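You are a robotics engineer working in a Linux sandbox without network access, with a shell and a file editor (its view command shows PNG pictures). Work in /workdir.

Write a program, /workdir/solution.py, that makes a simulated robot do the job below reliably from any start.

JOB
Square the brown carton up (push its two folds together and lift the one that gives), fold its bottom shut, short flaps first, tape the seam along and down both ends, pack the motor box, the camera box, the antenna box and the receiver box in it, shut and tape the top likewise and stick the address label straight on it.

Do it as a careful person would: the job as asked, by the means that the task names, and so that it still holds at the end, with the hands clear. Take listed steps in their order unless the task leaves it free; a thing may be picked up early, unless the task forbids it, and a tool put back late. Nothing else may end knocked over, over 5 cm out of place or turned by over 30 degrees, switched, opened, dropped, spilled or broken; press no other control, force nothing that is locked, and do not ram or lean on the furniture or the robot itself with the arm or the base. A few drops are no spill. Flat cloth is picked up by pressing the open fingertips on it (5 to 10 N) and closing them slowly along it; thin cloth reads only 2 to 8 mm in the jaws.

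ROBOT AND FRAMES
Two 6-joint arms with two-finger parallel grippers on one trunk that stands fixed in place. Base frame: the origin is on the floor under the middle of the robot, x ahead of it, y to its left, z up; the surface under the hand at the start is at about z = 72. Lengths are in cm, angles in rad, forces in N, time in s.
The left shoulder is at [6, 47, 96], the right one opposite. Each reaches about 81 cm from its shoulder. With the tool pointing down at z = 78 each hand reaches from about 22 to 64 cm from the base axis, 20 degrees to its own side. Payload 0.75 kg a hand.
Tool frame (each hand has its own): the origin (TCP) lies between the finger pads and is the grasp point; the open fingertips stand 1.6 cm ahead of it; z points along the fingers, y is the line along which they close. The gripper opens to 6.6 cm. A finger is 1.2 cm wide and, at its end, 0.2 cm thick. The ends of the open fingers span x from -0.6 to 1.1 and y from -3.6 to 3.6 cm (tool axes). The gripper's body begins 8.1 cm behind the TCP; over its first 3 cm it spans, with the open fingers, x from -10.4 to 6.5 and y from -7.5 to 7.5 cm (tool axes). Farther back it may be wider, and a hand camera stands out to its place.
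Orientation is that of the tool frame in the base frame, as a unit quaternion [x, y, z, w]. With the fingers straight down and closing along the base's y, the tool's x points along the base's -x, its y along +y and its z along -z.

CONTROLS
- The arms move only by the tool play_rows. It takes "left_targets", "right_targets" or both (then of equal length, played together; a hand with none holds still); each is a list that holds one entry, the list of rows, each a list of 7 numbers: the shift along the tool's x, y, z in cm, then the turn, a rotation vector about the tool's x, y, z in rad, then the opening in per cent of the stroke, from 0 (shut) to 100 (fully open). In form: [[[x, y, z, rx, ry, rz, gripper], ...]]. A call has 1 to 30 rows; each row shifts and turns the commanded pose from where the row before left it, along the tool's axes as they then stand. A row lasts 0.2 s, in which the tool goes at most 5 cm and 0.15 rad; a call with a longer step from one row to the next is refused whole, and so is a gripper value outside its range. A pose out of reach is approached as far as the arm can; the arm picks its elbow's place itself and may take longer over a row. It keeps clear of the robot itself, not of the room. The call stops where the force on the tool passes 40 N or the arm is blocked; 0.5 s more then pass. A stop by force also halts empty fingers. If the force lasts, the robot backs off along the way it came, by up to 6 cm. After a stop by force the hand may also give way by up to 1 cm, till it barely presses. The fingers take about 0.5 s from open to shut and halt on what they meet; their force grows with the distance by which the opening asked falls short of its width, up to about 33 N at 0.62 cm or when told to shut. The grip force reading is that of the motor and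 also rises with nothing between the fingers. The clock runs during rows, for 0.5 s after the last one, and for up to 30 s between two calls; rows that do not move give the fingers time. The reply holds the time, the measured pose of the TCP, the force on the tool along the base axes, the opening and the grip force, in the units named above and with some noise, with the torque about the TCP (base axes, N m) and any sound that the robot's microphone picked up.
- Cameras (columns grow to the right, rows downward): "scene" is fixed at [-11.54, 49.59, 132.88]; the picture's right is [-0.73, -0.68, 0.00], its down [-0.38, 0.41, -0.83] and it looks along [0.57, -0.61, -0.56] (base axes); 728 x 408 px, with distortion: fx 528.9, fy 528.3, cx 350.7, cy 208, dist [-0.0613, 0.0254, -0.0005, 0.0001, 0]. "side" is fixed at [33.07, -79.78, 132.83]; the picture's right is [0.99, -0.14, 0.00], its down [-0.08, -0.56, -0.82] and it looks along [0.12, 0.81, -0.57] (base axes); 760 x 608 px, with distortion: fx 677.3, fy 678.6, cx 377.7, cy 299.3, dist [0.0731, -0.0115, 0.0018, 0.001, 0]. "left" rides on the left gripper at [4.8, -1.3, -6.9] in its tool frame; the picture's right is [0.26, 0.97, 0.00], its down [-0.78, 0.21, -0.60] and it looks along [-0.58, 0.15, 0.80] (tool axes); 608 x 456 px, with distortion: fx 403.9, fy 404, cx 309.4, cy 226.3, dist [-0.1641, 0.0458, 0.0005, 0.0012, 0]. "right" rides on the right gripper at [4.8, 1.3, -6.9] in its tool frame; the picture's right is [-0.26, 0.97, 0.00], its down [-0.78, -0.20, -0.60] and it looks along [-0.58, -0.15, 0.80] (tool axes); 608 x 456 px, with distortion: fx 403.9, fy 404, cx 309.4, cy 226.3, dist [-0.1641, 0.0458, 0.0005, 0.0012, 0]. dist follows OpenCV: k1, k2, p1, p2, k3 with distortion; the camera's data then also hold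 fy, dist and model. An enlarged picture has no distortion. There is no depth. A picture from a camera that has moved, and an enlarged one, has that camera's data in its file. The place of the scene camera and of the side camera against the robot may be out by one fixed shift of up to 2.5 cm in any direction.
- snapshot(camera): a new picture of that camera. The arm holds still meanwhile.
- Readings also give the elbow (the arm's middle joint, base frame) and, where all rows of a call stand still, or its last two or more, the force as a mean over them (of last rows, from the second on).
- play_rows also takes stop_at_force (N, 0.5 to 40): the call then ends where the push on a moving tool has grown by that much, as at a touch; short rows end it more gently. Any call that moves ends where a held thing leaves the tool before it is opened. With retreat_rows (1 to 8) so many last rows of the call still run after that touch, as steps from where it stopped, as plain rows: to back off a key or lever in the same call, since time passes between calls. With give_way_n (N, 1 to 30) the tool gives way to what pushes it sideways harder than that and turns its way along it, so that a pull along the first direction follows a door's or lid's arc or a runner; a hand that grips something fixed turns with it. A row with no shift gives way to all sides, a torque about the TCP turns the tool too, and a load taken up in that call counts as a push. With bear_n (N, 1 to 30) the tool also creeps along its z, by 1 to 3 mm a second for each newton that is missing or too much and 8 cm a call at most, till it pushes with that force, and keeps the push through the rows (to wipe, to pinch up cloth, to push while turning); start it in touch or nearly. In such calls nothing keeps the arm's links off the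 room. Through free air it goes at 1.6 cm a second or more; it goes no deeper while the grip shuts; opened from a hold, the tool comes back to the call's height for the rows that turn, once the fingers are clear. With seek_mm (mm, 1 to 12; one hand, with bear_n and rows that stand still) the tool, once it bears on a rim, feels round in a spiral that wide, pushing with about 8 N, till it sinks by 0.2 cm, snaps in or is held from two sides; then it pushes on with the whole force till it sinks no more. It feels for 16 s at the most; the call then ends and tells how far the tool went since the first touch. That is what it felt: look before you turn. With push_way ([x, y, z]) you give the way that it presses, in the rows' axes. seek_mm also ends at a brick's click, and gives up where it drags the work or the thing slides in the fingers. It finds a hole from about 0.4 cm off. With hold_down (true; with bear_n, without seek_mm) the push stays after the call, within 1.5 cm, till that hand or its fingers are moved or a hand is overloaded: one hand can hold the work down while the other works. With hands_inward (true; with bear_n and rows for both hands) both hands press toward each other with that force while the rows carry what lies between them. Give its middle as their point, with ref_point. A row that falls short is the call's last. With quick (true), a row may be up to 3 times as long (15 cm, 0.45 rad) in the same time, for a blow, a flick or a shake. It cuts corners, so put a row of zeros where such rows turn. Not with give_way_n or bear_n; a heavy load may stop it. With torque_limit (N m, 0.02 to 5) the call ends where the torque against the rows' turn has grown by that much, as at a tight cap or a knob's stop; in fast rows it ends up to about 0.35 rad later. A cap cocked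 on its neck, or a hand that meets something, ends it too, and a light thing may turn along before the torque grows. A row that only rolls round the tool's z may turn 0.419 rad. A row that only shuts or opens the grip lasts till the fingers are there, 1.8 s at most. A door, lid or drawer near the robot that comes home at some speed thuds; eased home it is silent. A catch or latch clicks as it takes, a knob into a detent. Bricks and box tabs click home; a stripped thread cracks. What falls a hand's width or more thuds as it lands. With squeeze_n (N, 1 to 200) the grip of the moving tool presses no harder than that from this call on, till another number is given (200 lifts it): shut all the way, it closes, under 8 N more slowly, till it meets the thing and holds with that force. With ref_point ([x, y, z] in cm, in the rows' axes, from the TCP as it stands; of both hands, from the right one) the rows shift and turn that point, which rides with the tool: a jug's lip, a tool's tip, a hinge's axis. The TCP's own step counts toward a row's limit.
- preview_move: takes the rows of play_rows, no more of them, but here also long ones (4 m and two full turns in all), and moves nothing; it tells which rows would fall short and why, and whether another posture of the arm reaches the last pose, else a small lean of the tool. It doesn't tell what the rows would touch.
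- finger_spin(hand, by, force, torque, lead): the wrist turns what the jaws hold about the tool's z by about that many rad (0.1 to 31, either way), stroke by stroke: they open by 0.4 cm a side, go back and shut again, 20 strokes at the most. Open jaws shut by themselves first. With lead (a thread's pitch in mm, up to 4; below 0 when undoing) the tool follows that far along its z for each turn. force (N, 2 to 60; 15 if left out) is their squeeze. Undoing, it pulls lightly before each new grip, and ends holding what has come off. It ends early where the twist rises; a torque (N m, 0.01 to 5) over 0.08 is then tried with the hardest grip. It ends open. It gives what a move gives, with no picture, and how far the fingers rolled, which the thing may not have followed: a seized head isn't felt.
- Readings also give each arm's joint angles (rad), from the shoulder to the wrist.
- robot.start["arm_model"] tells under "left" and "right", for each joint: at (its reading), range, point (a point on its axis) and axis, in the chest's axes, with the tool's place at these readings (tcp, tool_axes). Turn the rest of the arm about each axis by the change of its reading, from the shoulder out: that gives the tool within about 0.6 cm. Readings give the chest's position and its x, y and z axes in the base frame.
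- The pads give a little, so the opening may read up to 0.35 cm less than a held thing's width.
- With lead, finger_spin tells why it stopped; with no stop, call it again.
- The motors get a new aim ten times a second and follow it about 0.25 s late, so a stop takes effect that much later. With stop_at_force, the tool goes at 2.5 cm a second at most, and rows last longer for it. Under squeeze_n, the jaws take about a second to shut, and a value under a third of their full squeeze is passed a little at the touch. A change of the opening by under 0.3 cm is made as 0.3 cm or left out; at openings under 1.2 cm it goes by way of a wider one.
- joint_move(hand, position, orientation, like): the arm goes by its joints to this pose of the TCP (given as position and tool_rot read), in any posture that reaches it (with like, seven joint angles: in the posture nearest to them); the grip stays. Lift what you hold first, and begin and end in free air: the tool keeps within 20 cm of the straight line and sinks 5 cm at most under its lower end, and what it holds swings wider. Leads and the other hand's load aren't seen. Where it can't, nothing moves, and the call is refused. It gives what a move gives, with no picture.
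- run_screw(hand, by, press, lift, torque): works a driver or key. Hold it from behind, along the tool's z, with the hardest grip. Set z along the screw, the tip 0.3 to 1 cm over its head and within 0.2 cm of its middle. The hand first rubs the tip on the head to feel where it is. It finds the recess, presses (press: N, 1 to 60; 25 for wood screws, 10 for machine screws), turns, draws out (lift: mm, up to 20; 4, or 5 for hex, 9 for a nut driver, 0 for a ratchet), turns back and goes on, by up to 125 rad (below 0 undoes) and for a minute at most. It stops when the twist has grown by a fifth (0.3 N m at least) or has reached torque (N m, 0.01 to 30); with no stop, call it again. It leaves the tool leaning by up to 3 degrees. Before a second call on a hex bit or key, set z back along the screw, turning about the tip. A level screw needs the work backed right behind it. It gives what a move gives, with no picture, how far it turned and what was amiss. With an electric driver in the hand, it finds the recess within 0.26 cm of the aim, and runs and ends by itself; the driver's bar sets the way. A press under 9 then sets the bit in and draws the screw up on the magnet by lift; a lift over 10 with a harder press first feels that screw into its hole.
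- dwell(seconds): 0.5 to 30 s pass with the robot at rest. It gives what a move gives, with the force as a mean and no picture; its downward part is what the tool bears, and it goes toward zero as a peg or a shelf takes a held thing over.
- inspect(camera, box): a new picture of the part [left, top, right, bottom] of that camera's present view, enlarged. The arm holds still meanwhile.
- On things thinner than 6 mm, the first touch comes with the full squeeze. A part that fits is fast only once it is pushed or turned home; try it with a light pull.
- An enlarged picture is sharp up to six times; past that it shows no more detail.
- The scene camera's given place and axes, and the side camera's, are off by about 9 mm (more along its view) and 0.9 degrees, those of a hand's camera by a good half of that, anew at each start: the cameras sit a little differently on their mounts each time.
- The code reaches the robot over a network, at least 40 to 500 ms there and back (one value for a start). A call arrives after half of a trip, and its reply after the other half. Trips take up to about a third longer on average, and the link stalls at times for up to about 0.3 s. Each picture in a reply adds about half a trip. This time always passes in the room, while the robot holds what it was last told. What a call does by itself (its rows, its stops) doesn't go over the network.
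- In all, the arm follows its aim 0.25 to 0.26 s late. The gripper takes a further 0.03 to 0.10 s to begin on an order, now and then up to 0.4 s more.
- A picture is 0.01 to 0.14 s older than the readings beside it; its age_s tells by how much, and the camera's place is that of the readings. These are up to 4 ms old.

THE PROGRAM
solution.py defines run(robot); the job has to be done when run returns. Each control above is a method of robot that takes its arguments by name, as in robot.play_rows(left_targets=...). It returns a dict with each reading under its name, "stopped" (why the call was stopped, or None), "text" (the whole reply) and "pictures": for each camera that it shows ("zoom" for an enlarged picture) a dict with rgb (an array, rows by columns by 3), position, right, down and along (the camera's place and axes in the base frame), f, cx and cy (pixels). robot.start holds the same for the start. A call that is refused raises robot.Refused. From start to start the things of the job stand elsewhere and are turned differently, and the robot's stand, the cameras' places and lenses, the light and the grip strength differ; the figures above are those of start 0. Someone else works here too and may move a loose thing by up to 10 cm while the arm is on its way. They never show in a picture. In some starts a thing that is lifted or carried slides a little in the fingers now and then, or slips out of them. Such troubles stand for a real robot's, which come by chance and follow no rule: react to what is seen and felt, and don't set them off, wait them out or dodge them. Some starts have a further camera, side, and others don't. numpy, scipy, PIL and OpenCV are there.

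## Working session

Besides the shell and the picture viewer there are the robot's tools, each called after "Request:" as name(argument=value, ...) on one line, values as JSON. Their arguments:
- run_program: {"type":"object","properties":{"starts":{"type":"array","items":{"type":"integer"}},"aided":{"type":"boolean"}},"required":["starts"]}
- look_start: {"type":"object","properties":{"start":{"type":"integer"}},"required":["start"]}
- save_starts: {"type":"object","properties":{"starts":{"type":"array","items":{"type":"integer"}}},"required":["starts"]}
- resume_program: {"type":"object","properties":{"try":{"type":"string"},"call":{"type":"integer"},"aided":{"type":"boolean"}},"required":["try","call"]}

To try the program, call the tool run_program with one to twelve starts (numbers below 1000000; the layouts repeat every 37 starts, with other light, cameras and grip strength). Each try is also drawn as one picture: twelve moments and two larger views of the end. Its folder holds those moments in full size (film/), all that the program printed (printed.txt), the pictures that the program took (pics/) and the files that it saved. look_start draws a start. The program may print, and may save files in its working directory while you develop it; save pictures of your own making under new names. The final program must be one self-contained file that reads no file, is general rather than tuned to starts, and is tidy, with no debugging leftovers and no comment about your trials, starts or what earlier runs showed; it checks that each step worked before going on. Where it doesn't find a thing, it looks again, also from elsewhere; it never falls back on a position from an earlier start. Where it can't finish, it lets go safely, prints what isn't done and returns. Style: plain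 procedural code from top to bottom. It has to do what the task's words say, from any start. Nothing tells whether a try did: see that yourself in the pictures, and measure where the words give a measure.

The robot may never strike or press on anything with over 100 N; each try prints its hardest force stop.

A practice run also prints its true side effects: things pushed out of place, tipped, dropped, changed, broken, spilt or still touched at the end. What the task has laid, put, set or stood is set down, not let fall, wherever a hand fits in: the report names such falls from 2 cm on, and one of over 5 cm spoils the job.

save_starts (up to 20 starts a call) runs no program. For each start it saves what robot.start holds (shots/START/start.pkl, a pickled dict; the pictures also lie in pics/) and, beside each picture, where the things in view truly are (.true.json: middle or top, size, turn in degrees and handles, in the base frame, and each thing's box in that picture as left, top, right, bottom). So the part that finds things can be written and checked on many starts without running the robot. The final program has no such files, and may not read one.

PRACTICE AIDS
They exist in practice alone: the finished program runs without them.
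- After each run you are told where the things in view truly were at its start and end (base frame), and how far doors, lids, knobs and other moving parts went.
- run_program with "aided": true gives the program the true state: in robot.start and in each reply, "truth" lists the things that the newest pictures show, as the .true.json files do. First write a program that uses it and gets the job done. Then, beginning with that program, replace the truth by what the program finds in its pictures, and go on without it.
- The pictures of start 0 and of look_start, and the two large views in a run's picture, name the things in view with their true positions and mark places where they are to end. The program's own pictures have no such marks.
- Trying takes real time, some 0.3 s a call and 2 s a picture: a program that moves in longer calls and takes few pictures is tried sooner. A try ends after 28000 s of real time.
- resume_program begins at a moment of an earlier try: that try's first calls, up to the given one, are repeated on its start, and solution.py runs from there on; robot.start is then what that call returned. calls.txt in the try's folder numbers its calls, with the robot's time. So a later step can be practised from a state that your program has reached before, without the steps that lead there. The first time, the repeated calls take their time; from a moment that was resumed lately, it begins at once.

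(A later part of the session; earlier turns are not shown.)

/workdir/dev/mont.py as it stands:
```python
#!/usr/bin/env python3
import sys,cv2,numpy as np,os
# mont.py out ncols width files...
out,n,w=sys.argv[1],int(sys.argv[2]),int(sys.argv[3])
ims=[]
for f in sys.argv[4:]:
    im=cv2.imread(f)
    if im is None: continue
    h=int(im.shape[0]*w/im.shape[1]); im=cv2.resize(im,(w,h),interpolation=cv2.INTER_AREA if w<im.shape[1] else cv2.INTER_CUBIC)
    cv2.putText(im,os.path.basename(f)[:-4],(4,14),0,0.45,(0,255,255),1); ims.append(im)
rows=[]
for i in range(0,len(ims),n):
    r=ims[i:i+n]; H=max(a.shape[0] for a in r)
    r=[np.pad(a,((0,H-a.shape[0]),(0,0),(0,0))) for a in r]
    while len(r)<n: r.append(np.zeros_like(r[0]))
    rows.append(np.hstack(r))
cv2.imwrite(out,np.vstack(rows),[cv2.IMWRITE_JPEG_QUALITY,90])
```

View /workdir/v/a.jpg

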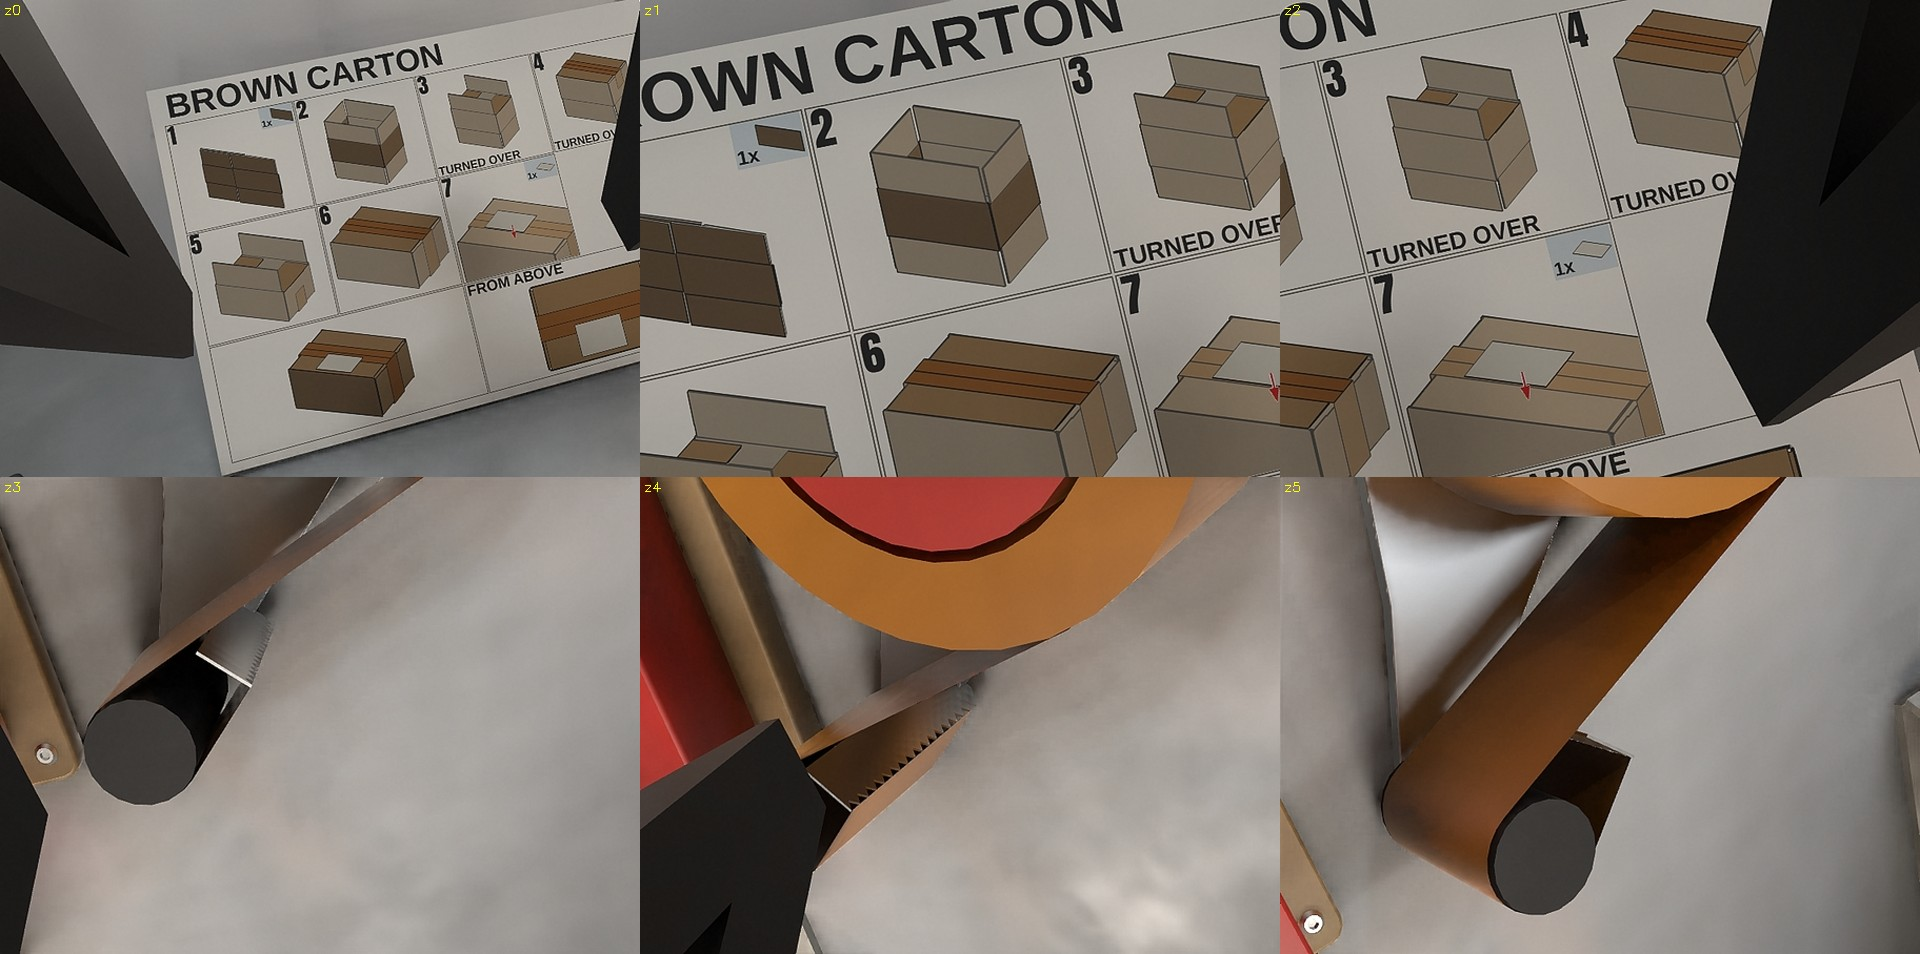

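```bash
cd /workdir; cat > dev/lib0.py <<'E'
import numpy as np, cv2, json, pickle
from scipy.spatial.transform import Rotation as Rot
np.set_printoptions(precision=2,suppress=True,linewidth=200)
HANDS=('left','right')
S={}
A=lambda *a: np.array(a[0] if len(a)==1 else a,float)
Z=A(0,0,1)
def unit(v):
    v=np.asarray(v,float); return v/np.linalg.norm(v)
def frame(z,y):
    z=unit(z); y=np.asarray(y,float); y=unit(y-z*(y@z)); return np.column_stack([np.cross(y,z),y,z])
def rot(axis,deg): return Rot.from_rotvec(unit(axis)*np.radians(deg)).as_matrix()
def rvec(R): return Rot.from_matrix(R).as_rotvec()
def pose(h,r=None):
    r=r or S['r']; return A(r[h+'_position']),Rot.from_quat(r[h+'_tool_rot']).as_matrix()
def init(robot):
    S['robot']=robot; S['r']=robot.start; S['T']={}; S['log']=[]
    S['cmd']={h:pose(h) for h in HANDS}
    S['g']={h:min(100,robot.start[h+'_width']/6.6*100) for h in HANDS}
    note(robot.start)
def note(r):
    for t in r.get('truth') or []: S['T'][t['name']]=t
def interp(a,b,v=3,w=0.12,n=None):
    (p0,R0,g0),(p1,R1,g1)=a,b
    rv=rvec(R0.T@R1)
    n=n or int(max(np.linalg.norm(p1-p0)/v,np.linalg.norm(rv)/w))+1
    return [(p0+(p1-p0)*k/n,R0@Rot.from_rotvec(rv*k/n).as_matrix(),g1) for k in range(1,n+1)]
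def steps(a,b,v,w): return len(interp(a,b,v,w))
def play(paths,**opt):
    n=max(len(p) for p in paths.values())
    for i in range(0,n,30):
        kw={}
        for h,path in paths.items():
            path=path+[path[-1]]*(n-len(path))
            p0,R0=S['cmd'][h]; rows=[]
            for p,R,g in path[i:i+30]:
                rows.append([float(x) for x in list(R0.T@(p-p0))+list(rvec(R0.T@R))+[g]]); p0,R0=p,R
            S['cmd'][h]=(p0,R0); S['g'][h]=g; kw[h+'_targets']=[rows]
        r=S['r']=S['robot'].play_rows(**kw,**opt)
        if r['stopped']:
            print('  stopped:',r['stopped'])
            for h in paths: S['cmd'][h]=pose(h)
            break
    return r
def move(ways,v=3,w=0.12,**opt):
    "ways: hand -> list of (p,R,g) waypoints (None keeps); equal lengths are synchronised"
    cur={h:(*S['cmd'][h],S['g'][h]) for h in ways}; paths={h:[] for h in ways}
    for k in range(max(len(x) for x in ways.values())):
        nxt={}
        for h in ways:
            t=ways[h][min(k,len(ways[h])-1)]
            nxt[h]=tuple(c if x is None else (A(x) if j==0 else x) for j,(c,x) in enumerate(zip(cur[h],t)))
        n=max(steps(cur[h],nxt[h],v,w) for h in ways)
        for h in ways: paths[h]+=interp(cur[h],nxt[h],n=n)
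        cur=nxt
    return play(paths,**opt)
def go(h,p=None,R=None,g=None,**opt): return move({h:[(p,R,g)]},**opt)
def hold(h,g=None,n=3,**opt):
    return play({h:[(*S['cmd'][h],S['g'][h] if g is None else g)]*n},**opt)
def show(tag,*hs):
    r=S['r']
    for h in hs or HANDS:
        p,R=pose(h); c,C=S['cmd'][h]
        print(f"{tag} t={r['time_s']} {h[0]} p={p} p-c={p-c} rot={np.degrees(rvec(R@C.T)).round(1)} F={A(r[h+'_contact_force'])} w={r[h+'_width']} gf={r[h+'_grasp_force']}")
def snap(cam):
    r=S['robot'].snapshot(camera=cam); note(r); return r['pictures'][cam]
def zoom(cam,P,half,pic=None):
    p=pic or S['robot'].start['pictures'][cam]
    d=A(P)-p['position']; z=d@p['along']; u=p['cx']+p['f']*(d@p['right'])/z; v=p['cy']+p['f']*(d@p['down'])/z
    H,W=p['rgb'].shape[:2]; w=half*p['f']/z
    r=S['robot'].inspect(camera=cam,box=[max(0,u-w),max(0,v-w*H/W),min(W,u+w),min(H,v+w*H/W)]); note(r)
    return r['pictures']['zoom']
def angles():
    T=S['T']; ab={'left':'L','right':'R','front':'F','back':'B','bottom':'b','top':'t','wall':'W','flap':''}
    c=T.get('brown carton',{})
    print('   carton',c.get('centre'),c.get('yaw'),c.get('tilt'),' '.join(''.join(ab[w] for w in n.split()[2:])+'=%g'%t['now'] for n,t in sorted(T.items()) if 'now' in t and n.startswith('brown')))
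E
cat > dev/b <<'E'
#!/bin/bash
# b lib exp
cd /workdir; cat "$@" > solution.py; python3 -c "import ast;ast.parse(open('solution.py').read())"; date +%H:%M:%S
E
chmod +x dev/b
cat > dev/e1.py <<'E'
def run(robot):
    init(robot)
    print([m for m in dir(robot) if not m.startswith('_')])
    D=frame([0,0,-1],[0,1,0])
    r=robot.preview_move(right_targets=[[[0,0,5,0,0,0,100]]]); print(r['text'],list(r))
    r=robot.preview_move(right_targets=[[[-50,0,5,0,0,0,100]]]); print(r['text'],list(r))
    move({'right':[([30,-42,80],D,0)],'left':[([42,0,92],frame([0,-1,-0.3],[1,0,0]),0)]}); show('a')
    go('right',[30,-42,75]); show('b','right')
    for z in (74,73.5,73,72.5,72,71.5,71):
        go('right',[30,-42,z]); show('z%g'%z,'right')
    hold('right'); show('hold','right')
    r=robot.preview_move(right_targets=[[[0,0,0,0,0,0,100]]]); print(r['text'],list(r))
    zoom('scene',[30,-42,78],14); zoom('side',[30,-42,78],14)
    go('right',[30,-42,78]); show('up','right')
    r=go('right',[30,-42,70],stop_at_force=6,v=0.5); show('touch','right'); print(r['text'])
    hold('right'); show('hold','right')
    go('right',S['cmd']['right'][0]+[0,0,4]); show('up','right')
    r=go('right',S['cmd']['right'][0]+[0,0,-3.5]); show('down','right')
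    r=hold('right',n=10,bear_n=10); show('bear','right'); print(r['text'])
    S['cmd']['right']=pose('right')
    hold('right'); show('hold','right')
    go('right',S['cmd']['right'][0]+[0,0,4]); show('up','right')
    go('right',[42,-18,92],frame([0,1,-0.3],[0,0,1]),100); show('look')
    snap('left'); snap('right')
    go('left',None,frame([0,-1,-0.3],[0,0,1]),100); snap('left'); snap('right')
    zoom('scene',[42,-5,92],18); zoom('side',[42,-5,92],18)
E
dev/b dev/lib0.py dev/e1.py
```

```text
00:02:35
```

Request:
run_program(starts=[10])

```text
start 10: the program ran to its end; ended at 31 s after 31 calls; force stops 4, the hardest at 62 N; side effects: none; picture: runs/005_start10/film.png
truly, at the start (base frame, cm): brown carton middle [41.5, -11.5, 72.2], turned -90.0 degrees; motor box middle [38.3, 17.5, 74.0], turned -150.0 degrees; brown carton inside top [37.0, -11.5, 79.8], turned -90.0 degrees; camera box middle [29.3, 5.0, 73.8], turned 141.0 degrees; antenna box middle [51.8, 4.8, 73.4], turned -86.0 degrees; receiver box middle [39.1, 6.4, 73.2], turned 167.0 degrees; address label middle [51.8, 17.0, 79.5], turned -90.0 degrees; brown carton left bottom flap middle [33.0, -8.0, 72.8], turned to 0.0 degrees (shut 90.0, open 0.0); brown carton front bottom flap middle [32.6, -11.5, 72.2], turned to 0.0 degrees (shut 90.0, open 0.0); brown carton back bottom flap middle [32.6, -26.5, 73.1], turned to 0.0 degrees (shut 90.0, open 0.0); brown carton left wall middle [41.5, -8.0, 72.8], turned to 2.0 degrees (shut 90.0, open 0.0); brown carton back wall middle [41.5, -26.5, 73.1], turned to 178.0 degrees (shut 90.0, open 0.0); brown carton right bottom flap middle [33.0, -30.0, 72.4], turned to -0.0 degrees (shut 90.0, open 0.0); brown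 carton right wall middle [41.5, -30.0, 72.4], turned to 2.0 degrees (shut 90.0, open 0.0); brown carton left top flap middle [50.0, -8.0, 72.8], turned to 0.0 degrees (shut 90.0, open 0.0); label feeder middle [55.6, 17.0, 75.7], turned -90.0 degrees
truly, at the end (base frame, cm): brown carton middle [41.5, -11.5, 72.2], turned -90.0 degrees; motor box middle [38.3, 17.5, 74.0], turned -150.0 degrees; brown carton inside top [37.0, -11.5, 79.8], turned -90.0 degrees; camera box middle [29.3, 5.0, 73.8], turned 141.0 degrees; antenna box middle [51.8, 4.8, 73.4], turned -86.0 degrees; receiver box middle [39.1, 6.4, 73.2], turned 167.0 degrees; address label middle [51.8, 17.0, 79.5], turned -90.0 degrees; brown carton back wall middle [41.5, -26.5, 73.1], turned to 178.0 degrees (shut 90.0, open 0.0); brown carton left wall middle [41.5, -8.0, 72.8], turned to 2.0 degrees (shut 90.0, open 0.0); brown carton back top flap middle [50.4, -26.5, 73.1], turned to 0.0 degrees (shut 90.0, open 0.0); brown carton left top flap middle [50.0, -8.0, 72.8], turned to 0.0 degrees (shut 90.0, open 0.0); brown carton front top flap middle [50.4, -11.5, 72.2], turned to 0.0 degrees (shut 90.0, open 0.0); brown carton right wall middle [41.5, -30.0, 72.4], turned to 2.0 degrees (shut 90.0, open 0.0); brown carton left bottom flap middle [33.0, -8.0, 72.8], turned to 0.0 degrees (shut 90.0, open 0.0); brown carton back bottom flap middle [32.6, -26.5, 73.1], turned to 0.0 degrees (shut 90.0, open 0.0); brown carton right top flap middle [50.0, -30.0, 72.4], turned to -0.0 degrees (shut 90.0, open 0.0)
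truly, parts that move: brown carton left bottom flap turns from 90 (shut) to 0 (open) degrees: 0 at the start, 0 to 0 on the way, 0 at the end; brown carton front bottom flap turns from 90 (shut) to 0 (open) degrees: 0 at the start, 0 to 0 on the way, 0 at the end; brown carton back bottom flap turns from 90 (shut) to 0 (open) degrees: 0 at the start, 0 to 0 on the way, 0 at the end; brown carton left wall turns from 90 (shut) to 0 (open) degrees: 2 at the start, 2 to 2 on the way, 2 at the end; brown carton back wall turns from 90 (shut) to 0 (open) degrees: 178 at the start, 178 to 178 on the way, 178 at the end; brown carton right bottom flap turns from 90 (shut) to 0 (open) degrees: -0 at the start, -0 to -0 on the way, -0 at the end; brown carton right wall turns from 90 (shut) to 0 (open) degrees: 2 at the start, 2 to 2 on the way, 2 at the end; brown carton left top flap turns from 90 (shut) to 0 (open) degrees: 0 at the start, 0 to 0 on the way, 0 at the end
ight_position: [30.06, -41.92, 73.62]
right_tool_rot: [0.001, 1.0, 0.006, 0.004]
right_contact_force: [-2.6, -0.2, 4.6]
right_wrist_torque: [0.03, -0.29, -0.06]
right_width: 0.0
right_grasp_force: 0.2
right_joint angles: [0.199, 0.34, 0.0, 2.506, 0.037, 0.284, 0.166]
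right_elbow: [21.31, -43.91, 122.3]
right joints allow a turn about the tool's z of: [2.793, -3.142]
chest position: [-0.01, -0.01, 96.02]
chest axes: [[1.0, 0.0, 0.0001], [0.0, 1.0, -0.0001], [-0.0001, 0.0001, 1.0]]
stops so far: 4, the hardest at 62 N
stopped in row 12 (right hand): the force on the tool changed by as much as was asked; the commanded pose now lies on the row's line, as far along as the tool got
hold t=18.5 r p=[ 30.06 -41.93  73.63] p-c=[ 0.   -0.01  0.01] rot=[0. 0. 0.] F=[-3.6 -1.2  3.3] w=0.0 gf=0.0
up t=19.5 r p=[ 30.07 -41.88  77.36] p-c=[ 0.01  0.04 -0.26] rot=[ 0.1 -0.   0.1] F=[ 7.7  1.  -7.9] w=0.0 gf=0.0
down t=20.5 r p=[ 30.05 -41.93  74.24] p-c=[-0.01 -0.01  0.12] rot=[ 0.1 -0.3  0.1] F=[-1.2  0.6  5.2] w=0.0 gf=0.1
bear t=23.1 r p=[ 30.02 -41.93  73.6 ] p-c=[-0.04 -0.01 -0.52] rot=[ 0.1 -0.3 -0. ] F=[-4.  -0.7 13.3] w=0.0 gf=0.3
time_s: 23.1
left_position: [41.8, -0.16, 92.09]
left_tool_rot: [0.567, 0.568, -0.421, 0.423]
left_contact_force: [-0.3, -0.3, 0.5]
left_mean force: [-0.11, -0.08, 0.25]
left_wrist_torque: [0.06, -0.03, -0.03]
left_width: 0.0
left_grasp_force: 25.4
left_joint angles: [0.665, 0.621, 0.0, 1.639, 1.773, 0.876, -2.234]
left_elbow: [23.61, 33.19, 116.89]
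right_position: [30.02, -41.93, 73.6]
right_tool_rot: [0.001, 1.0, 0.007, 0.007]
right_contact_force: [-4.0, -0.7, 13.3]
right_mean force: [-3.41, -0.78, 12.95]
right_wrist_torque: [-0.06, 0.02, 0.02]
right_width: 0.0
right_grasp_force: 0.3
right_joint angles: [0.199, 0.339, 0.0, 2.512, 0.042, 0.278, 0.159]
right_elbow: [21.32, -43.89, 122.3]
right joints allow a turn about the tool's z of: [2.793, -3.142]
chest position: [-0.02, 0.0, 96.02]
chest axes: [[1.0, 0.0, 0.0002], [0.0, 1.0, -0.0002], [-0.0002, 0.0002, 1.0]]
stops so far: 4, the hardest at 62 N
hold t=24.3 r p=[ 30.02 -41.93  73.6 ] p-c=[0. 0. 0.] rot=[0. 0. 0.] F=[-3.9 -0.9 14.2] w=0.0 gf=0.3
up t=25.3 r p=[ 29.91 -41.96  77.02] p-c=[-0.11 -0.03 -0.58] rot=[-0.   0.6  0.2] F=[ 2.6  0.6 -7.2] w=0.0 gf=0.0
look t=28.3 l p=[41.8  -0.16 92.09] p-c=[-0.2  -0.16  0.09] rot=[ 0.  -0.1  0.2] F=[-0.3  0.  -0.8] w=0.0 gf=26.1
look t=28.3 r p=[ 41.9  -18.15  91.22] p-c=[-0.1  -0.15 -0.78] rot=[-1.   0.5 -0.2] F=[-8.4 -2.   4. ] w=6.57 gf=0.1
```

```bash
cd /workdir; R=runs/005_start10; grep -v "^left_\|^right_\|^chest" $R/printed.txt | cut -c1-330 | head -36; dev/mont.py v/a.jpg 4 480 $(ls $R/pics/*.png | grep -v 000_)
```

```text
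['Refused', 'start']
every row is in reach ['stopped', 'text', 'every row is in reach', 'pictures']
right hand would fall short: row 1 (row 1: the arm is stretched; short by 33.3 cm and 0.0 rad; no clear posture reaches the last pose from here) ['stopped', 'text', 'right hand would fall short', 'pictures']
a t=4.2 l p=[41.74 -0.11 92.05] p-c=[-0.26 -0.11  0.05] rot=[ 0.1 -0.1  0. ] F=[-8.5  6.   3.8] w=0.0 gf=25.6
a t=4.2 r p=[ 30.18 -41.49  80.38] p-c=[0.18 0.51 0.38] rot=[ 0.7 -0.5  0.2] F=[2.  1.2 5.5] w=0.0 gf=26.2
b t=5.2 r p=[ 30.21 -41.49  75.32] p-c=[0.21 0.51 0.32] rot=[ 0.7 -0.5  0. ] F=[3.7 0.6 5.2] w=0.0 gf=26.0
z74 t=6.0 r p=[ 30.05 -41.51  74.25] p-c=[0.05 0.49 0.25] rot=[ 0.7 -0.3 -0.1] F=[-0.2 -1.1  5.8] w=0.0 gf=25.9
z73.5 t=6.8 r p=[ 29.94 -41.54  73.78] p-c=[-0.06  0.46  0.28] rot=[0.6 0.  0.1] F=[-2.1 -0.4  5.6] w=0.0 gf=25.8
z73 t=7.7 r p=[ 29.97 -41.58  73.6 ] p-c=[-0.03  0.42  0.6 ] rot=[ 0.6 -0.1  0.1] F=[-6.2 -2.5 30.9] w=0.0 gf=25.4
  stopped: stopped in row 1 (right hand): the force on the tool passed its limit at 62 N (the readings are from after the stop); the commanded pose is now the measured one
z72.5 t=8.7 r p=[ 29.96 -41.5   73.61] p-c=[0. 0. 0.] rot=[0. 0. 0.] F=[-2.2  1.   5.5] w=0.0 gf=0.1
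  stopped: stopped in row 1 (right hand): the force on the tool passed its limit at 50 N (the readings are from after the stop); the commanded pose is now the measured one
z72 t=9.7 r p=[ 29.96 -41.49  73.6 ] p-c=[0. 0. 0.] rot=[0. 0. 0.] F=[-3.5  0.   6.9] w=0.0 gf=0.1
  stopped: stopped in row 1 (right hand): the force on the tool passed its limit at 54 N (the readings are from after the stop); the commanded pose is now the measured one
z71.5 t=10.7 r p=[ 29.96 -41.5   73.6 ] p-c=[0. 0. 0.] rot=[0. 0. 0.] F=[-3.2  0.2  7.2] w=0.0 gf=0.1
  stopped: stopped in row 1 (right hand): the force on the tool passed its limit at 53 N (the readings are from after the stop); the commanded pose is now the measured one
z71 t=11.6 r p=[ 29.96 -41.5   73.6 ] p-c=[0. 0. 0.] rot=[0. 0. 0.] F=[-2.5 -0.1  6.9] w=0.0 gf=0.1
hold t=12.8 r p=[ 29.96 -41.49  73.6 ] p-c=[0.   0.01 0.  ] rot=[0. 0. 0.] F=[-3.2  0.4  7.2] w=0.0 gf=0.1
every row is in reach ['stopped', 'text', 'every row is in reach', 'pictures']
up t=14.3 r p=[ 30.02 -41.89  77.7 ] p-c=[ 0.02  0.11 -0.3 ] rot=[-0.   0.1  0.1] F=[ 6.8  2.6 -8. ] w=0.0 gf=0.1
  stopped: stopped in row 12 (right hand): the force on the tool changed by as much as was asked; the commanded pose now lies on the row's line, as far along as the tool got
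touch t=17.3 r p=[ 30.06 -41.92  73.62] p-c=[0. 0. 0.] rot=[0. 0. 0.] F=[-2.6 -0.2  4.6] w=0.0 gf=0.2
time_s: 17.3
right joints allow a turn about the tool's z of: [2.793, -3.142]
stops so far: 4, the hardest at 62 N
stopped in row 12 (right hand): the force on the tool changed by as much as was asked; the commanded pose now lies on the row's line, as far along as the tool got
hold t=18.5 r p=[ 30.06 -41.93  73.63] p-c=[ 0.   -0.01  0.01] rot=[0. 0. 0.] F=[-3.6 -1.2  3.3] w=0.0 gf=0.0
up t=19.5 r p=[ 30.07 -41.88  77.36] p-c=[ 0.01  0.04 -0.26] rot=[ 0.1 -0.   0.1] F=[ 7.7  1.  -7.9] w=0.0 gf=0.0
down t=20.5 r p=[ 30.05 -41.93  74.24] p-c=[-0.01 -0.01  0.12] rot=[ 0.1 -0.3  0.1] F=[-1.2  0.6  5.2] w=0.0 gf=0.1
bear t=23.1 r p=[ 30.02 -41.93  73.6 ] p-c=[-0.04 -0.01 -0.52] rot=[ 0.1 -0.3 -0. ] F=[-4.  -0.7 13.3] w=0.0 gf=0.3
time_s: 23.1
right joints allow a turn about the tool's z of: [2.793, -3.142]
stops so far: 4, the hardest at 62 N
hold t=24.3 r p=[ 30.02 -41.93  73.6 ] p-c=[0. 0. 0.] rot=[0. 0. 0.] F=[-3.9 -0.9 14.2] w=0.0 gf=0.3
up t=25.3 r p=[ 29.91 -41.96  77.02] p-c=[-0.11 -0.03 -0.58] rot=[-0.   0.6  0.2] F=[ 2.6  0.6 -7.2] w=0.0 gf=0.0
look t=28.3 l p=[41.8  -0.16 92.09] p-c=[-0.2  -0.16  0.09] rot=[ 0.  -0.1  0.2] F=[-0.3  0.  -0.8] w=0.0 gf=26.1
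```

View /workdir/v/a.jpg

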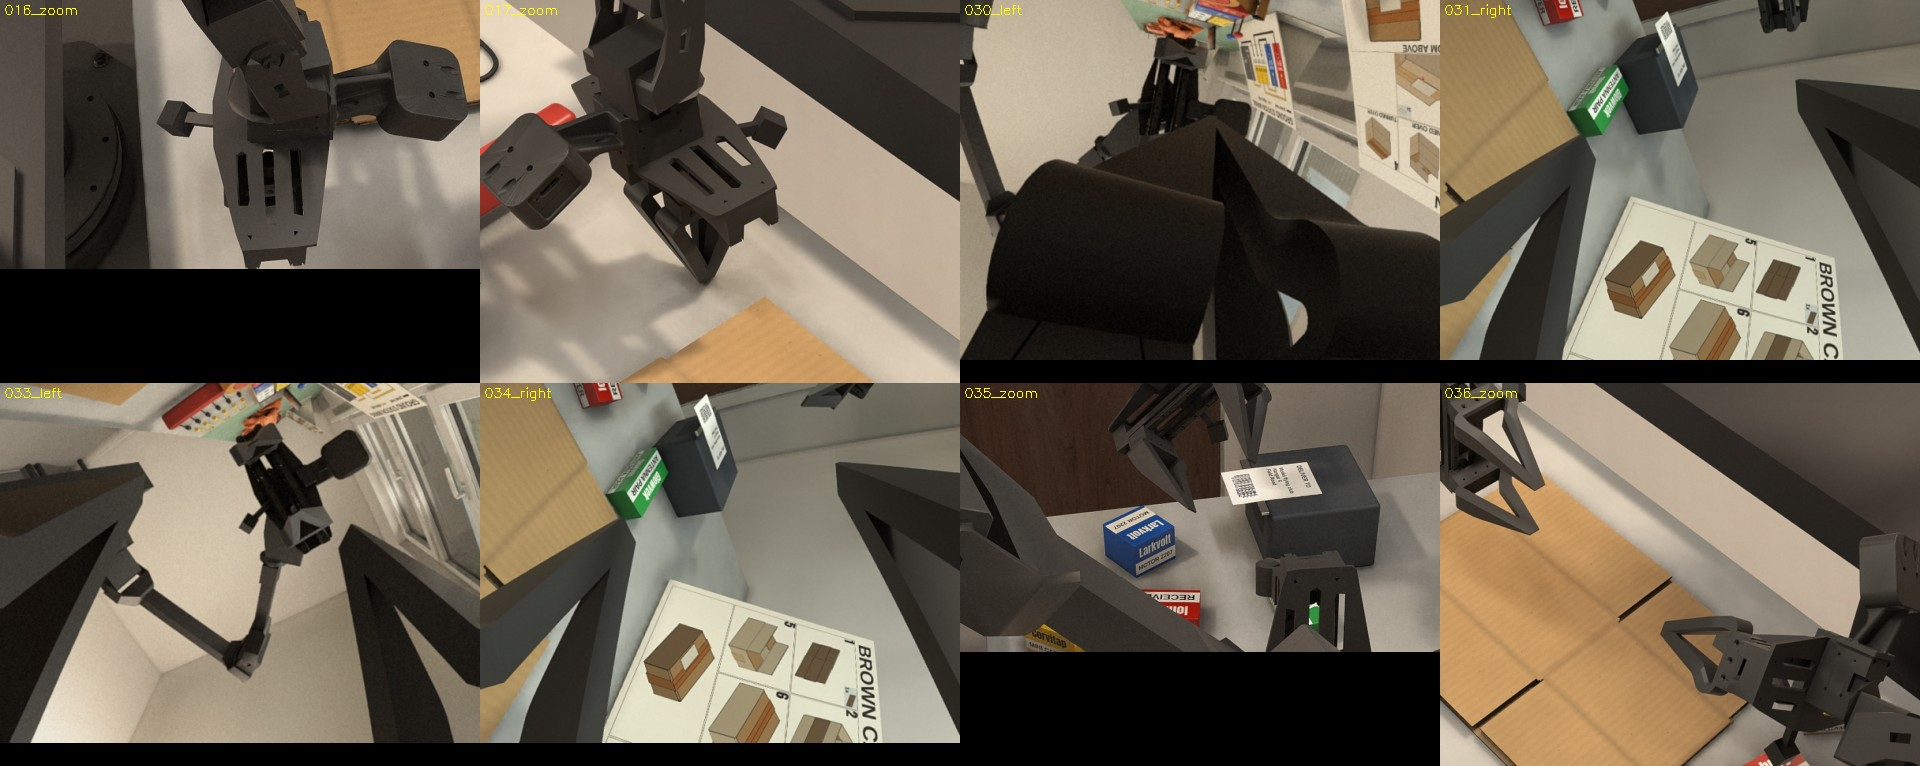

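```bash
cd /workdir; cat >> dev/lib0.py <<'E'
def tipgo(tip,R): return A(tip)-1.6*R[:,2]
def look(cam='side'):
    snap(cam); angles()
E
cat > dev/e2.py <<'E'
def run(robot):
    init(robot)
    c=S['T']['brown carton']; a=np.radians(c['yaw']); u=A(np.cos(a),np.sin(a),0); v=np.cross(Z,u); o=A(c['centre']); o[2]=72
    t=np.radians(40)
    RL=frame(u*np.sin(t)-Z*np.cos(t),-u)
    t=np.radians(25)
    RR=frame(-u*np.sin(t)-Z*np.cos(t),-v)
    print(RL,RR)
    L=o-12.5*u; Rr=o+28*u
    move({'left':[(tipgo(L+10*Z,RL),RL,0),(tipgo(L+2*Z,RL),RL,0)],'right':[(tipgo(Rr+10*Z,RR),RR,80),(tipgo(Rr+2*Z,RR),RR,80)]}); show('pre')
    for h in HANDS:
        go(h,S['cmd'][h][0]-3*Z,stop_at_force=5,v=0.3); show('touch',h)
    look()
    move({'left':[(S['cmd']['left'][0]+0.1*Z+1.3*u,None,None)],'right':[(S['cmd']['right'][0]+0.2*Z,None,None)]},v=0.5); show('in')
    go('right',S['cmd']['right'][0]-4*u,stop_at_force=10,v=0.3); show('push'); look()
    p0=S['cmd']['right'][0]
    last=0
    for th in (10,25,45,65,80,90,100):
        way=[(p0+15*(np.cos(x)-1)*u+15*np.sin(x)*Z-0.3*u,None,None) for x in np.radians(np.linspace(last,th,5)[1:])]
        move({'right':way},v=1); last=th; show('th%d'%th); look()
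    go('right',S['cmd']['right'][0]+10*u); look()
    robot.dwell(seconds=3); look()
E
dev/b dev/lib0.py dev/e2.py
```

```text
00:04:23
```

Request:
run_program(starts=[18], aided=true)

```text
start 18: the program ran to its end; ended at 37 s after 25 calls; force stops 0; side effects: none; picture: runs/006_start18/film.png
truly, at the start (base frame, cm): brown carton middle [41.5, -1.5, 72.2], turned -90.0 degrees; motor box middle [36.5, 33.3, 74.0], turned 87.0 degrees; brown carton inside top [37.0, -1.5, 79.8], turned -90.0 degrees; camera box middle [29.5, 20.0, 73.8], turned -96.0 degrees; antenna box middle [44.6, 27.9, 73.4], turned 112.0 degrees; receiver box middle [38.5, 18.8, 73.2], turned -4.0 degrees; address label middle [51.8, 27.0, 79.5], turned -90.0 degrees; brown carton left bottom flap middle [33.0, 2.0, 72.8], turned to 0.0 degrees (shut 90.0, open 0.0); label feeder middle [55.6, 27.0, 75.7], turned -90.0 degrees; brown carton front bottom flap middle [32.6, -1.5, 72.2], turned to 0.0 degrees (shut 90.0, open 0.0); brown carton left wall middle [41.5, 2.0, 72.8], turned to 2.0 degrees (shut 90.0, open 0.0); brown carton back bottom flap middle [32.6, -16.5, 73.1], turned to 0.0 degrees (shut 90.0, open 0.0); brown carton back wall middle [41.5, -16.5, 73.1], turned to 178.0 degrees (shut 90.0, open 0.0); brown carton left top flap middle [50.0, 2.0, 72.8], turned to 0.0 degrees (shut 90.0, open 0.0); brown carton front top flap middle [50.4, -1.5, 72.2], turned to 0.0 degrees (shut 90.0, open 0.0); brown carton back top flap middle [50.4, -16.5, 73.1], turned to 0.0 degrees (shut 90.0, open 0.0)
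truly, at the end (base frame, cm): brown carton middle [41.5, -1.5, 72.2], turned -90.0 degrees; motor box middle [36.5, 33.3, 74.0], turned 87.0 degrees; brown carton inside top [37.0, -1.5, 79.8], turned -90.0 degrees; camera box middle [29.5, 20.0, 73.8], turned -96.0 degrees; antenna box middle [44.6, 27.9, 73.4], turned 112.0 degrees; receiver box middle [38.5, 18.8, 73.2], turned -4.0 degrees; address label middle [51.8, 27.0, 79.5], turned -90.0 degrees; brown carton left wall middle [41.5, 2.0, 72.8], turned to 2.0 degrees (shut 90.0, open 0.0); brown carton left bottom flap middle [33.0, 2.0, 72.8], turned to 0.0 degrees (shut 90.0, open 0.0); brown carton left top flap middle [50.0, 2.0, 72.8], turned to 0.0 degrees (shut 90.0, open 0.0); brown carton front bottom flap middle [32.6, -1.5, 72.2], turned to 0.0 degrees (shut 90.0, open 0.0); brown carton front top flap middle [50.4, -1.5, 72.2], turned to 0.0 degrees (shut 90.0, open 0.0); brown carton back wall middle [41.5, -16.5, 73.1], turned to 178.0 degrees (shut 90.0, open 0.0); brown carton back bottom flap middle [32.6, -16.5, 73.1], turned to 0.0 degrees (shut 90.0, open 0.0); brown carton back top flap middle [50.4, -16.5, 73.1], turned to 0.0 degrees (shut 90.0, open 0.0); label feeder middle [55.6, 27.0, 75.7], turned -90.0 degrees
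truly, parts that move: brown carton left bottom flap turns from 90 (shut) to 0 (open) degrees: 0 at the start, 0 to 0 on the way, 0 at the end; brown carton front bottom flap turns from 90 (shut) to 0 (open) degrees: 0 at the start, 0 to 0 on the way, 0 at the end; brown carton left wall turns from 90 (shut) to 0 (open) degrees: 2 at the start, 2 to 2 on the way, 2 at the end; brown carton back bottom flap turns from 90 (shut) to 0 (open) degrees: 0 at the start, 0 to 0 on the way, 0 at the end; brown carton back wall turns from 90 (shut) to 0 (open) degrees: 178 at the start, 178 to 178 on the way, 178 at the end; brown carton left top flap turns from 90 (shut) to 0 (open) degrees: 0 at the start, 0 to 0 on the way, 0 at the end; brown carton front top flap turns from 90 (shut) to 0 (open) degrees: 0 at the start, 0 to 0 on the way, 0 at the end; brown carton back top flap turns from 90 (shut) to 0 (open) degrees: 0 at the start, 0 to 0 on the way, 0 at the end
=14.7
push t=13.2 r p=[ 41.36 -26.9   76.1 ] p-c=[0. 0. 0.] rot=[0. 0. 0.] F=[3.3 1.4 1.3] w=5.3 gf=0.0
   carton [41.5, -1.5, 72.2] -90.0 0 Bb=0 Bt=0 BW=178 Fb=0 Ft=0 Lb=0 Lt=0 LW=2
th10 t=15.3 l p=[41.52 11.03 74.09] p-c=[-0.01  0.18  0.25] rot=[-0.   0.2 -0.1] F=[-0.3  0.3 -1.3] w=0.0 gf=14.6
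th10 t=15.3 r p=[ 41.11 -26.83  77.78] p-c=[-0.25 -0.46 -0.92] rot=[-0.5  1.1 -0.3] F=[-1.  -0.7 -8.5] w=5.3 gf=0.1
   carton [41.5, -1.5, 72.2] -90.0 0 Bb=0 Bt=0 BW=178 Fb=0 Ft=0 Lb=0 Lt=0 LW=2
th25 t=17.4 l p=[41.52 11.03 74.1 ] p-c=[-0.01  0.18  0.26] rot=[-0.   0.1 -0. ] F=[-0.1  0.6 -0.6] w=0.0 gf=15.0
th25 t=17.4 r p=[ 41.04 -25.66  81.45] p-c=[-0.32 -0.47 -0.99] rot=[-0.6  1.2 -0.3] F=[-1.4 -1.2 -7.6] w=5.3 gf=0.0
   carton [41.5, -1.5, 72.2] -90.0 0 Bb=0 Bt=0 BW=178 Fb=0 Ft=0 Lb=0 Lt=0 LW=2
th45 t=20.3 l p=[41.52 11.03 74.1 ] p-c=[-0.01  0.18  0.26] rot=[-0.   0.1 -0. ] F=[-0.3  0.8 -1.1] w=0.0 gf=14.9
th45 t=20.3 r p=[ 41.16 -22.66  85.59] p-c=[-0.2  -0.45 -1.12] rot=[-0.8  1.2 -0.3] F=[-1.   0.1 -8.3] w=5.3 gf=0.0
   carton [41.5, -1.5, 72.2] -90.0 0 Bb=0 Bt=0 BW=178 Fb=0 Ft=0 Lb=0 Lt=0 LW=2
th65 t=23.3 l p=[41.53 11.03 74.1 ] p-c=[0.   0.18 0.26] rot=[-0.   0.1 -0. ] F=[-0.2 -0.1 -0.7] w=0.0 gf=14.9
th65 t=23.3 r p=[ 41.23 -18.43  88.72] p-c=[-0.13 -0.49 -0.97] rot=[-0.8  0.9 -0.2] F=[-3.2 -2.8 -6.4] w=5.3 gf=0.2
   carton [41.5, -1.5, 72.2] -90.0 0 Bb=0 Bt=0 BW=178 Fb=0 Ft=0 Lb=0 Lt=0 LW=2
th80 t=25.4 l p=[41.53 11.03 74.1 ] p-c=[0.   0.18 0.26] rot=[-0.   0.1 -0. ] F=[-0.5  0.  -1. ] w=0.0 gf=14.3
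th80 t=25.4 r p=[ 41.36 -14.55  90.64] p-c=[ 0.   -0.35 -0.23] rot=[-0.4 -0.  -0.3] F=[-11.   -7.6  -1.1] w=5.3 gf=0.0
   carton [41.5, -1.5, 72.2] -90.0 0 Bb=0 Bt=0 BW=178 Fb=0 Ft=0 Lb=0 Lt=0 LW=2
th90 t=27.5 l p=[41.53 11.04 74.1 ] p-c=[0.   0.19 0.26] rot=[-0.   0.1 -0. ] F=[-0.3  0.5 -0.8] w=0.0 gf=15.4
th90 t=27.5 r p=[ 41.41 -12.1   90.81] p-c=[ 0.05 -0.5  -0.29] rot=[-0.4 -0.2 -0.3] F=[-11.2  -9.   -2.2] w=5.3 gf=0.0
   carton [41.5, -1.5, 72.2] -90.0 0 Bb=0 Bt=0 BW=178 Fb=0 Ft=0 Lb=0 Lt=0 LW=2
th100 t=29.6 l p=[41.53 11.04 74.1 ] p-c=[0.   0.19 0.26] rot=[-0.   0.1 -0. ] F=[ 0.1  0.1 -0.4] w=0.0 gf=16.0
th100 t=29.6 r p=[41.41 -9.41 90.54] p-c=[ 0.05 -0.41 -0.33] rot=[-0.5 -0.1 -0.3] F=[-10.7  -8.5  -0.9] w=5.3 gf=0.0
   carton [41.5, -1.5, 72.2] -90.0 0 Bb=0 Bt=0 BW=178 Fb=0 Ft=0 Lb=0 Lt=0 LW=2
   carton [41.5, -1.5, 72.2] -90.0 0 Bb=0 Bt=0 BW=178 Fb=0 Ft=0 Lb=0 Lt=0 LW=2
   carton [41.5, -1.5, 72.2] -90.0 0 Bb=0 Bt=0 BW=178 Fb=0 Ft=0 Lb=0 Lt=0 LW=2
```

```bash
cd /workdir; head -18 runs/006_start18/printed.txt | cut -c1-200
```

```text
[[-1.   -0.    0.  ]
 [-0.    0.77 -0.64]
 [ 0.   -0.64 -0.77]] [[ 0.   -1.   -0.  ]
 [-0.91 -0.    0.42]
 [-0.42 -0.   -0.91]]
pre t=4.2 l p=[41.45 12.22 75.49] p-c=[-0.05  0.19  0.26] rot=[0.5 0.3 0. ] F=[-7.3  5.2  6.5] w=0.0 gf=15.3
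pre t=4.2 r p=[ 41.47 -29.83  75.8 ] p-c=[-0.03  0.35  0.35] rot=[ 0.8  0.  -0. ] F=[-3.2 -2.7  4.4] w=5.3 gf=0.0
  stopped: stopped in row 8 (left hand): the force on the tool changed by as much as was asked; the commanded pose now lies on the row's line, as far along as the tool got
touch t=6.7 l p=[41.53 12.15 73.74] p-c=[0. 0. 0.] rot=[0. 0. 0.] F=[-2.1  2.2  1.5] w=0.0 gf=15.2
  stopped: stopped in row 3 (right hand): the force on the tool changed by as much as was asked; the commanded pose now lies on the row's line, as far along as the tool got
touch t=8.0 r p=[ 41.41 -29.88  75.6 ] p-c=[0. 0. 0.] rot=[0. 0. 0.] F=[-0.2 -0.3 -1.7] w=5.3 gf=0.0
   carton [41.5, -1.5, 72.2] -90.0 0 Bb=0 Bt=0 BW=178 Fb=0 Ft=0 Lb=0 Lt=0 LW=2
in t=9.9 l p=[41.51 11.05 74.12] p-c=[-0.02  0.2   0.28] rot=[-0.1  0.3  0. ] F=[-8.1  5.7  4.9] w=0.0 gf=15.4
in t=9.9 r p=[ 41.37 -29.9   75.6 ] p-c=[-0.04 -0.02 -0.2 ] rot=[-0.2  0.2 -0.2] F=[ 0.7  1.6 -3.9] w=5.3 gf=0.0
  stopped: stopped in row 12 (right hand): the force on the tool changed by as much as was asked; the commanded pose now lies on the row's line, as far along as the tool got
push t=13.2 l p=[41.52 11.03 74.09] p-c=[-0.01  0.18  0.25] rot=[-0.   0.2 -0.1] F=[-0.7  0.  -0.6] w=0.0 gf=14.7
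push t=13.2 r p=[ 41.36 -26.9   76.1 ] p-c=[0. 0. 0.] rot=[0. 0. 0.] F=[3.3 1.4 1.3] w=5.3 gf=0.0
   carton [41.5, -1.5, 72.2] -90.0 0 Bb=0 Bt=0 BW=178 Fb=0 Ft=0 Lb=0 Lt=0 LW=2
```

```bash
cd /workdir; cat > dev/camfit.py <<'E'
import sys; sys.path.insert(0,'/workdir/dev')
from lib0 import *
from scipy.optimize import least_squares
import itertools
def camR(p): return np.column_stack([p['right'],p['down'],p['along']])
def proj(P,pos,R,p):
    d=(np.atleast_2d(P)-pos)@R; x=d[:,:2]/d[:,2:]
    k=p.get('dist'); 
    if k is not None:
        r2=(x**2).sum(1,keepdims=True); x=x*(1+k[0]*r2+k[1]*r2**2)+np.column_stack([2*k[2]*x[:,0]*x[:,1]+k[3]*(r2[:,0]+2*x[:,0]**2),k[2]*(r2[:,0]+2*x[:,1]**2)+2*k[3]*x[:,0]*x[:,1]])
    return x*[p['f'],p.get('fy',p['f'])]+[p['cx'],p['cy']]
def corners(t):
    return A(t['centre'])+(A(list(itertools.product((-.5,.5),repeat=3)))*t['size'])@rot(Z,t['yaw']).T
if __name__=='__main__':
  for s in range(37):
    d=pickle.load(open(f'shots/{s}/start.pkl','rb'))
    for cam in ('left',):
        p=d['pictures'][cam]; H,W=p['rgb'].shape[:2]
        T=[t for t in json.load(open(f'shots/{s}/pics/000_{cam}.true.json'))['things'] if 'box' in t and (t['name'].endswith(' box') or 'label' in t['name']) and min(t['box'])>0 and t['box'][2]<W-1 and t['box'][3]<H-1]
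        if len(T)<4: continue
        def res(x):
            R=Rot.from_rotvec(x[3:]).as_matrix()@camR(p); out=[]
            for t in T:
                q=proj(corners(t),p['position']+x[:3],R,p); out+=list(np.r_[q.min(0),q.max(0)]-t['box'])
            return out
        f=least_squares(res,np.zeros(6))
        tp,tR=pose(cam,d); E=Rot.from_rotvec(f.x[3:]).as_matrix()
        print(s,cam,len(T),'dcam',f.x[:3],'rot',np.degrees(f.x[3:]),'dtcp',p['position']+f.x[:3]+E@(tp-p['position'])-tp,'rms',np.std(f.fun).round(1))
E
python3 dev/camfit.py
```

```text
0 left 4 dcam [ 0.44 -1.39  0.1 ] rot [ 5.11  2.35 -0.23] dtcp [ 0.16 -0.78  0.05] rms 3.2
2 left 4 dcam [-1.03 -0.66  0.17] rot [-0.23 -2.26  1.78] dtcp [-0.81 -0.54  0.35] rms 3.4
4 left 6 dcam [0.29 0.88 0.35] rot [ 2.12  0.95 -2.06] dtcp [0.22 0.97 0.32] rms 6.1
7 left 4 dcam [0.53 1.07 0.07] rot [-1.03  4.78 -0.62] dtcp [-0.05  0.89 -0.32] rms 0.5
8 left 4 dcam [-0.1  -0.36  0.27] rot [-1.67  0.8  -0.47] dtcp [-0.19 -0.6   0.17] rms 0.6
10 left 5 dcam [-0.47 -0.29  0.83] rot [-2.78  1.8   0.7 ] dtcp [-0.71 -0.58  0.62] rms 2.3
11 left 4 dcam [ 0.14  0.54 -0.12] rot [-2.01  1.16 -0.59] dtcp [ 0.01  0.25 -0.26] rms 0.7
14 left 4 dcam [2.33 5.98 3.98] rot [-7.34  7.2  -5.61] dtcp [1.47 4.62 3.36] rms 14.5
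17 left 4 dcam [0.33 0.5  0.27] rot [-3.17  1.97  3.04] dtcp [0.01 0.34 0.04] rms 0.6
19 left 4 dcam [-0.33 -1.64 -0.32] rot [-0.21 -3.76  0.36] dtcp [ 0.11 -1.63 -0.  ] rms 2.5
21 left 4 dcam [-0.72  1.58 -0.31] rot [-0.66 -3.24 -4.68] dtcp [-0.24  1.09 -0.05] rms 2.0
24 left 5 dcam [-1.02  1.66  0.22] rot [-3.03  1.22  1.36] dtcp [-1.2   1.39  0.05] rms 3.6
26 left 4 dcam [0.06 0.11 0.55] rot [-2.86  1.5   0.37] dtcp [-0.13 -0.21  0.37] rms 0.6
27 left 5 dcam [-0.89 -0.29 -0.28] rot [-0.73 -2.34  0.82] dtcp [-0.63 -0.3  -0.1 ] rms 0.6
28 left 4 dcam [-0.78 -2.14  1.57] rot [ 4.28 -0.19  0.59] dtcp [-0.77 -1.58  1.7 ] rms 7.4
29 left 4 dcam [0.87 1.23 0.18] rot [-0.29  0.39 -0.45] dtcp [0.84 1.16 0.14] rms 1.6
32 left 5 dcam [-0.02  1.3  -0.73] rot [-0.87 -0.27  2.35] dtcp [-0.04  1.39 -0.73] rms 0.8
33 left 4 dcam [1.25 0.48 1.42] rot [-5.18  6.36  4.4 ] dtcp [0.35 0.15 0.83] rms 2.8
34 left 4 dcam [ 0.14 -0.12 -0.32] rot [-0.76  1.43 -5.59] dtcp [ 0.07 -0.68 -0.45] rms 0.5
36 left 4 dcam [-0.57 -0.04  0.52] rot [-3.31 -0.39 -4.74] dtcp [-0.45 -0.84  0.5 ] rms 3.0
```

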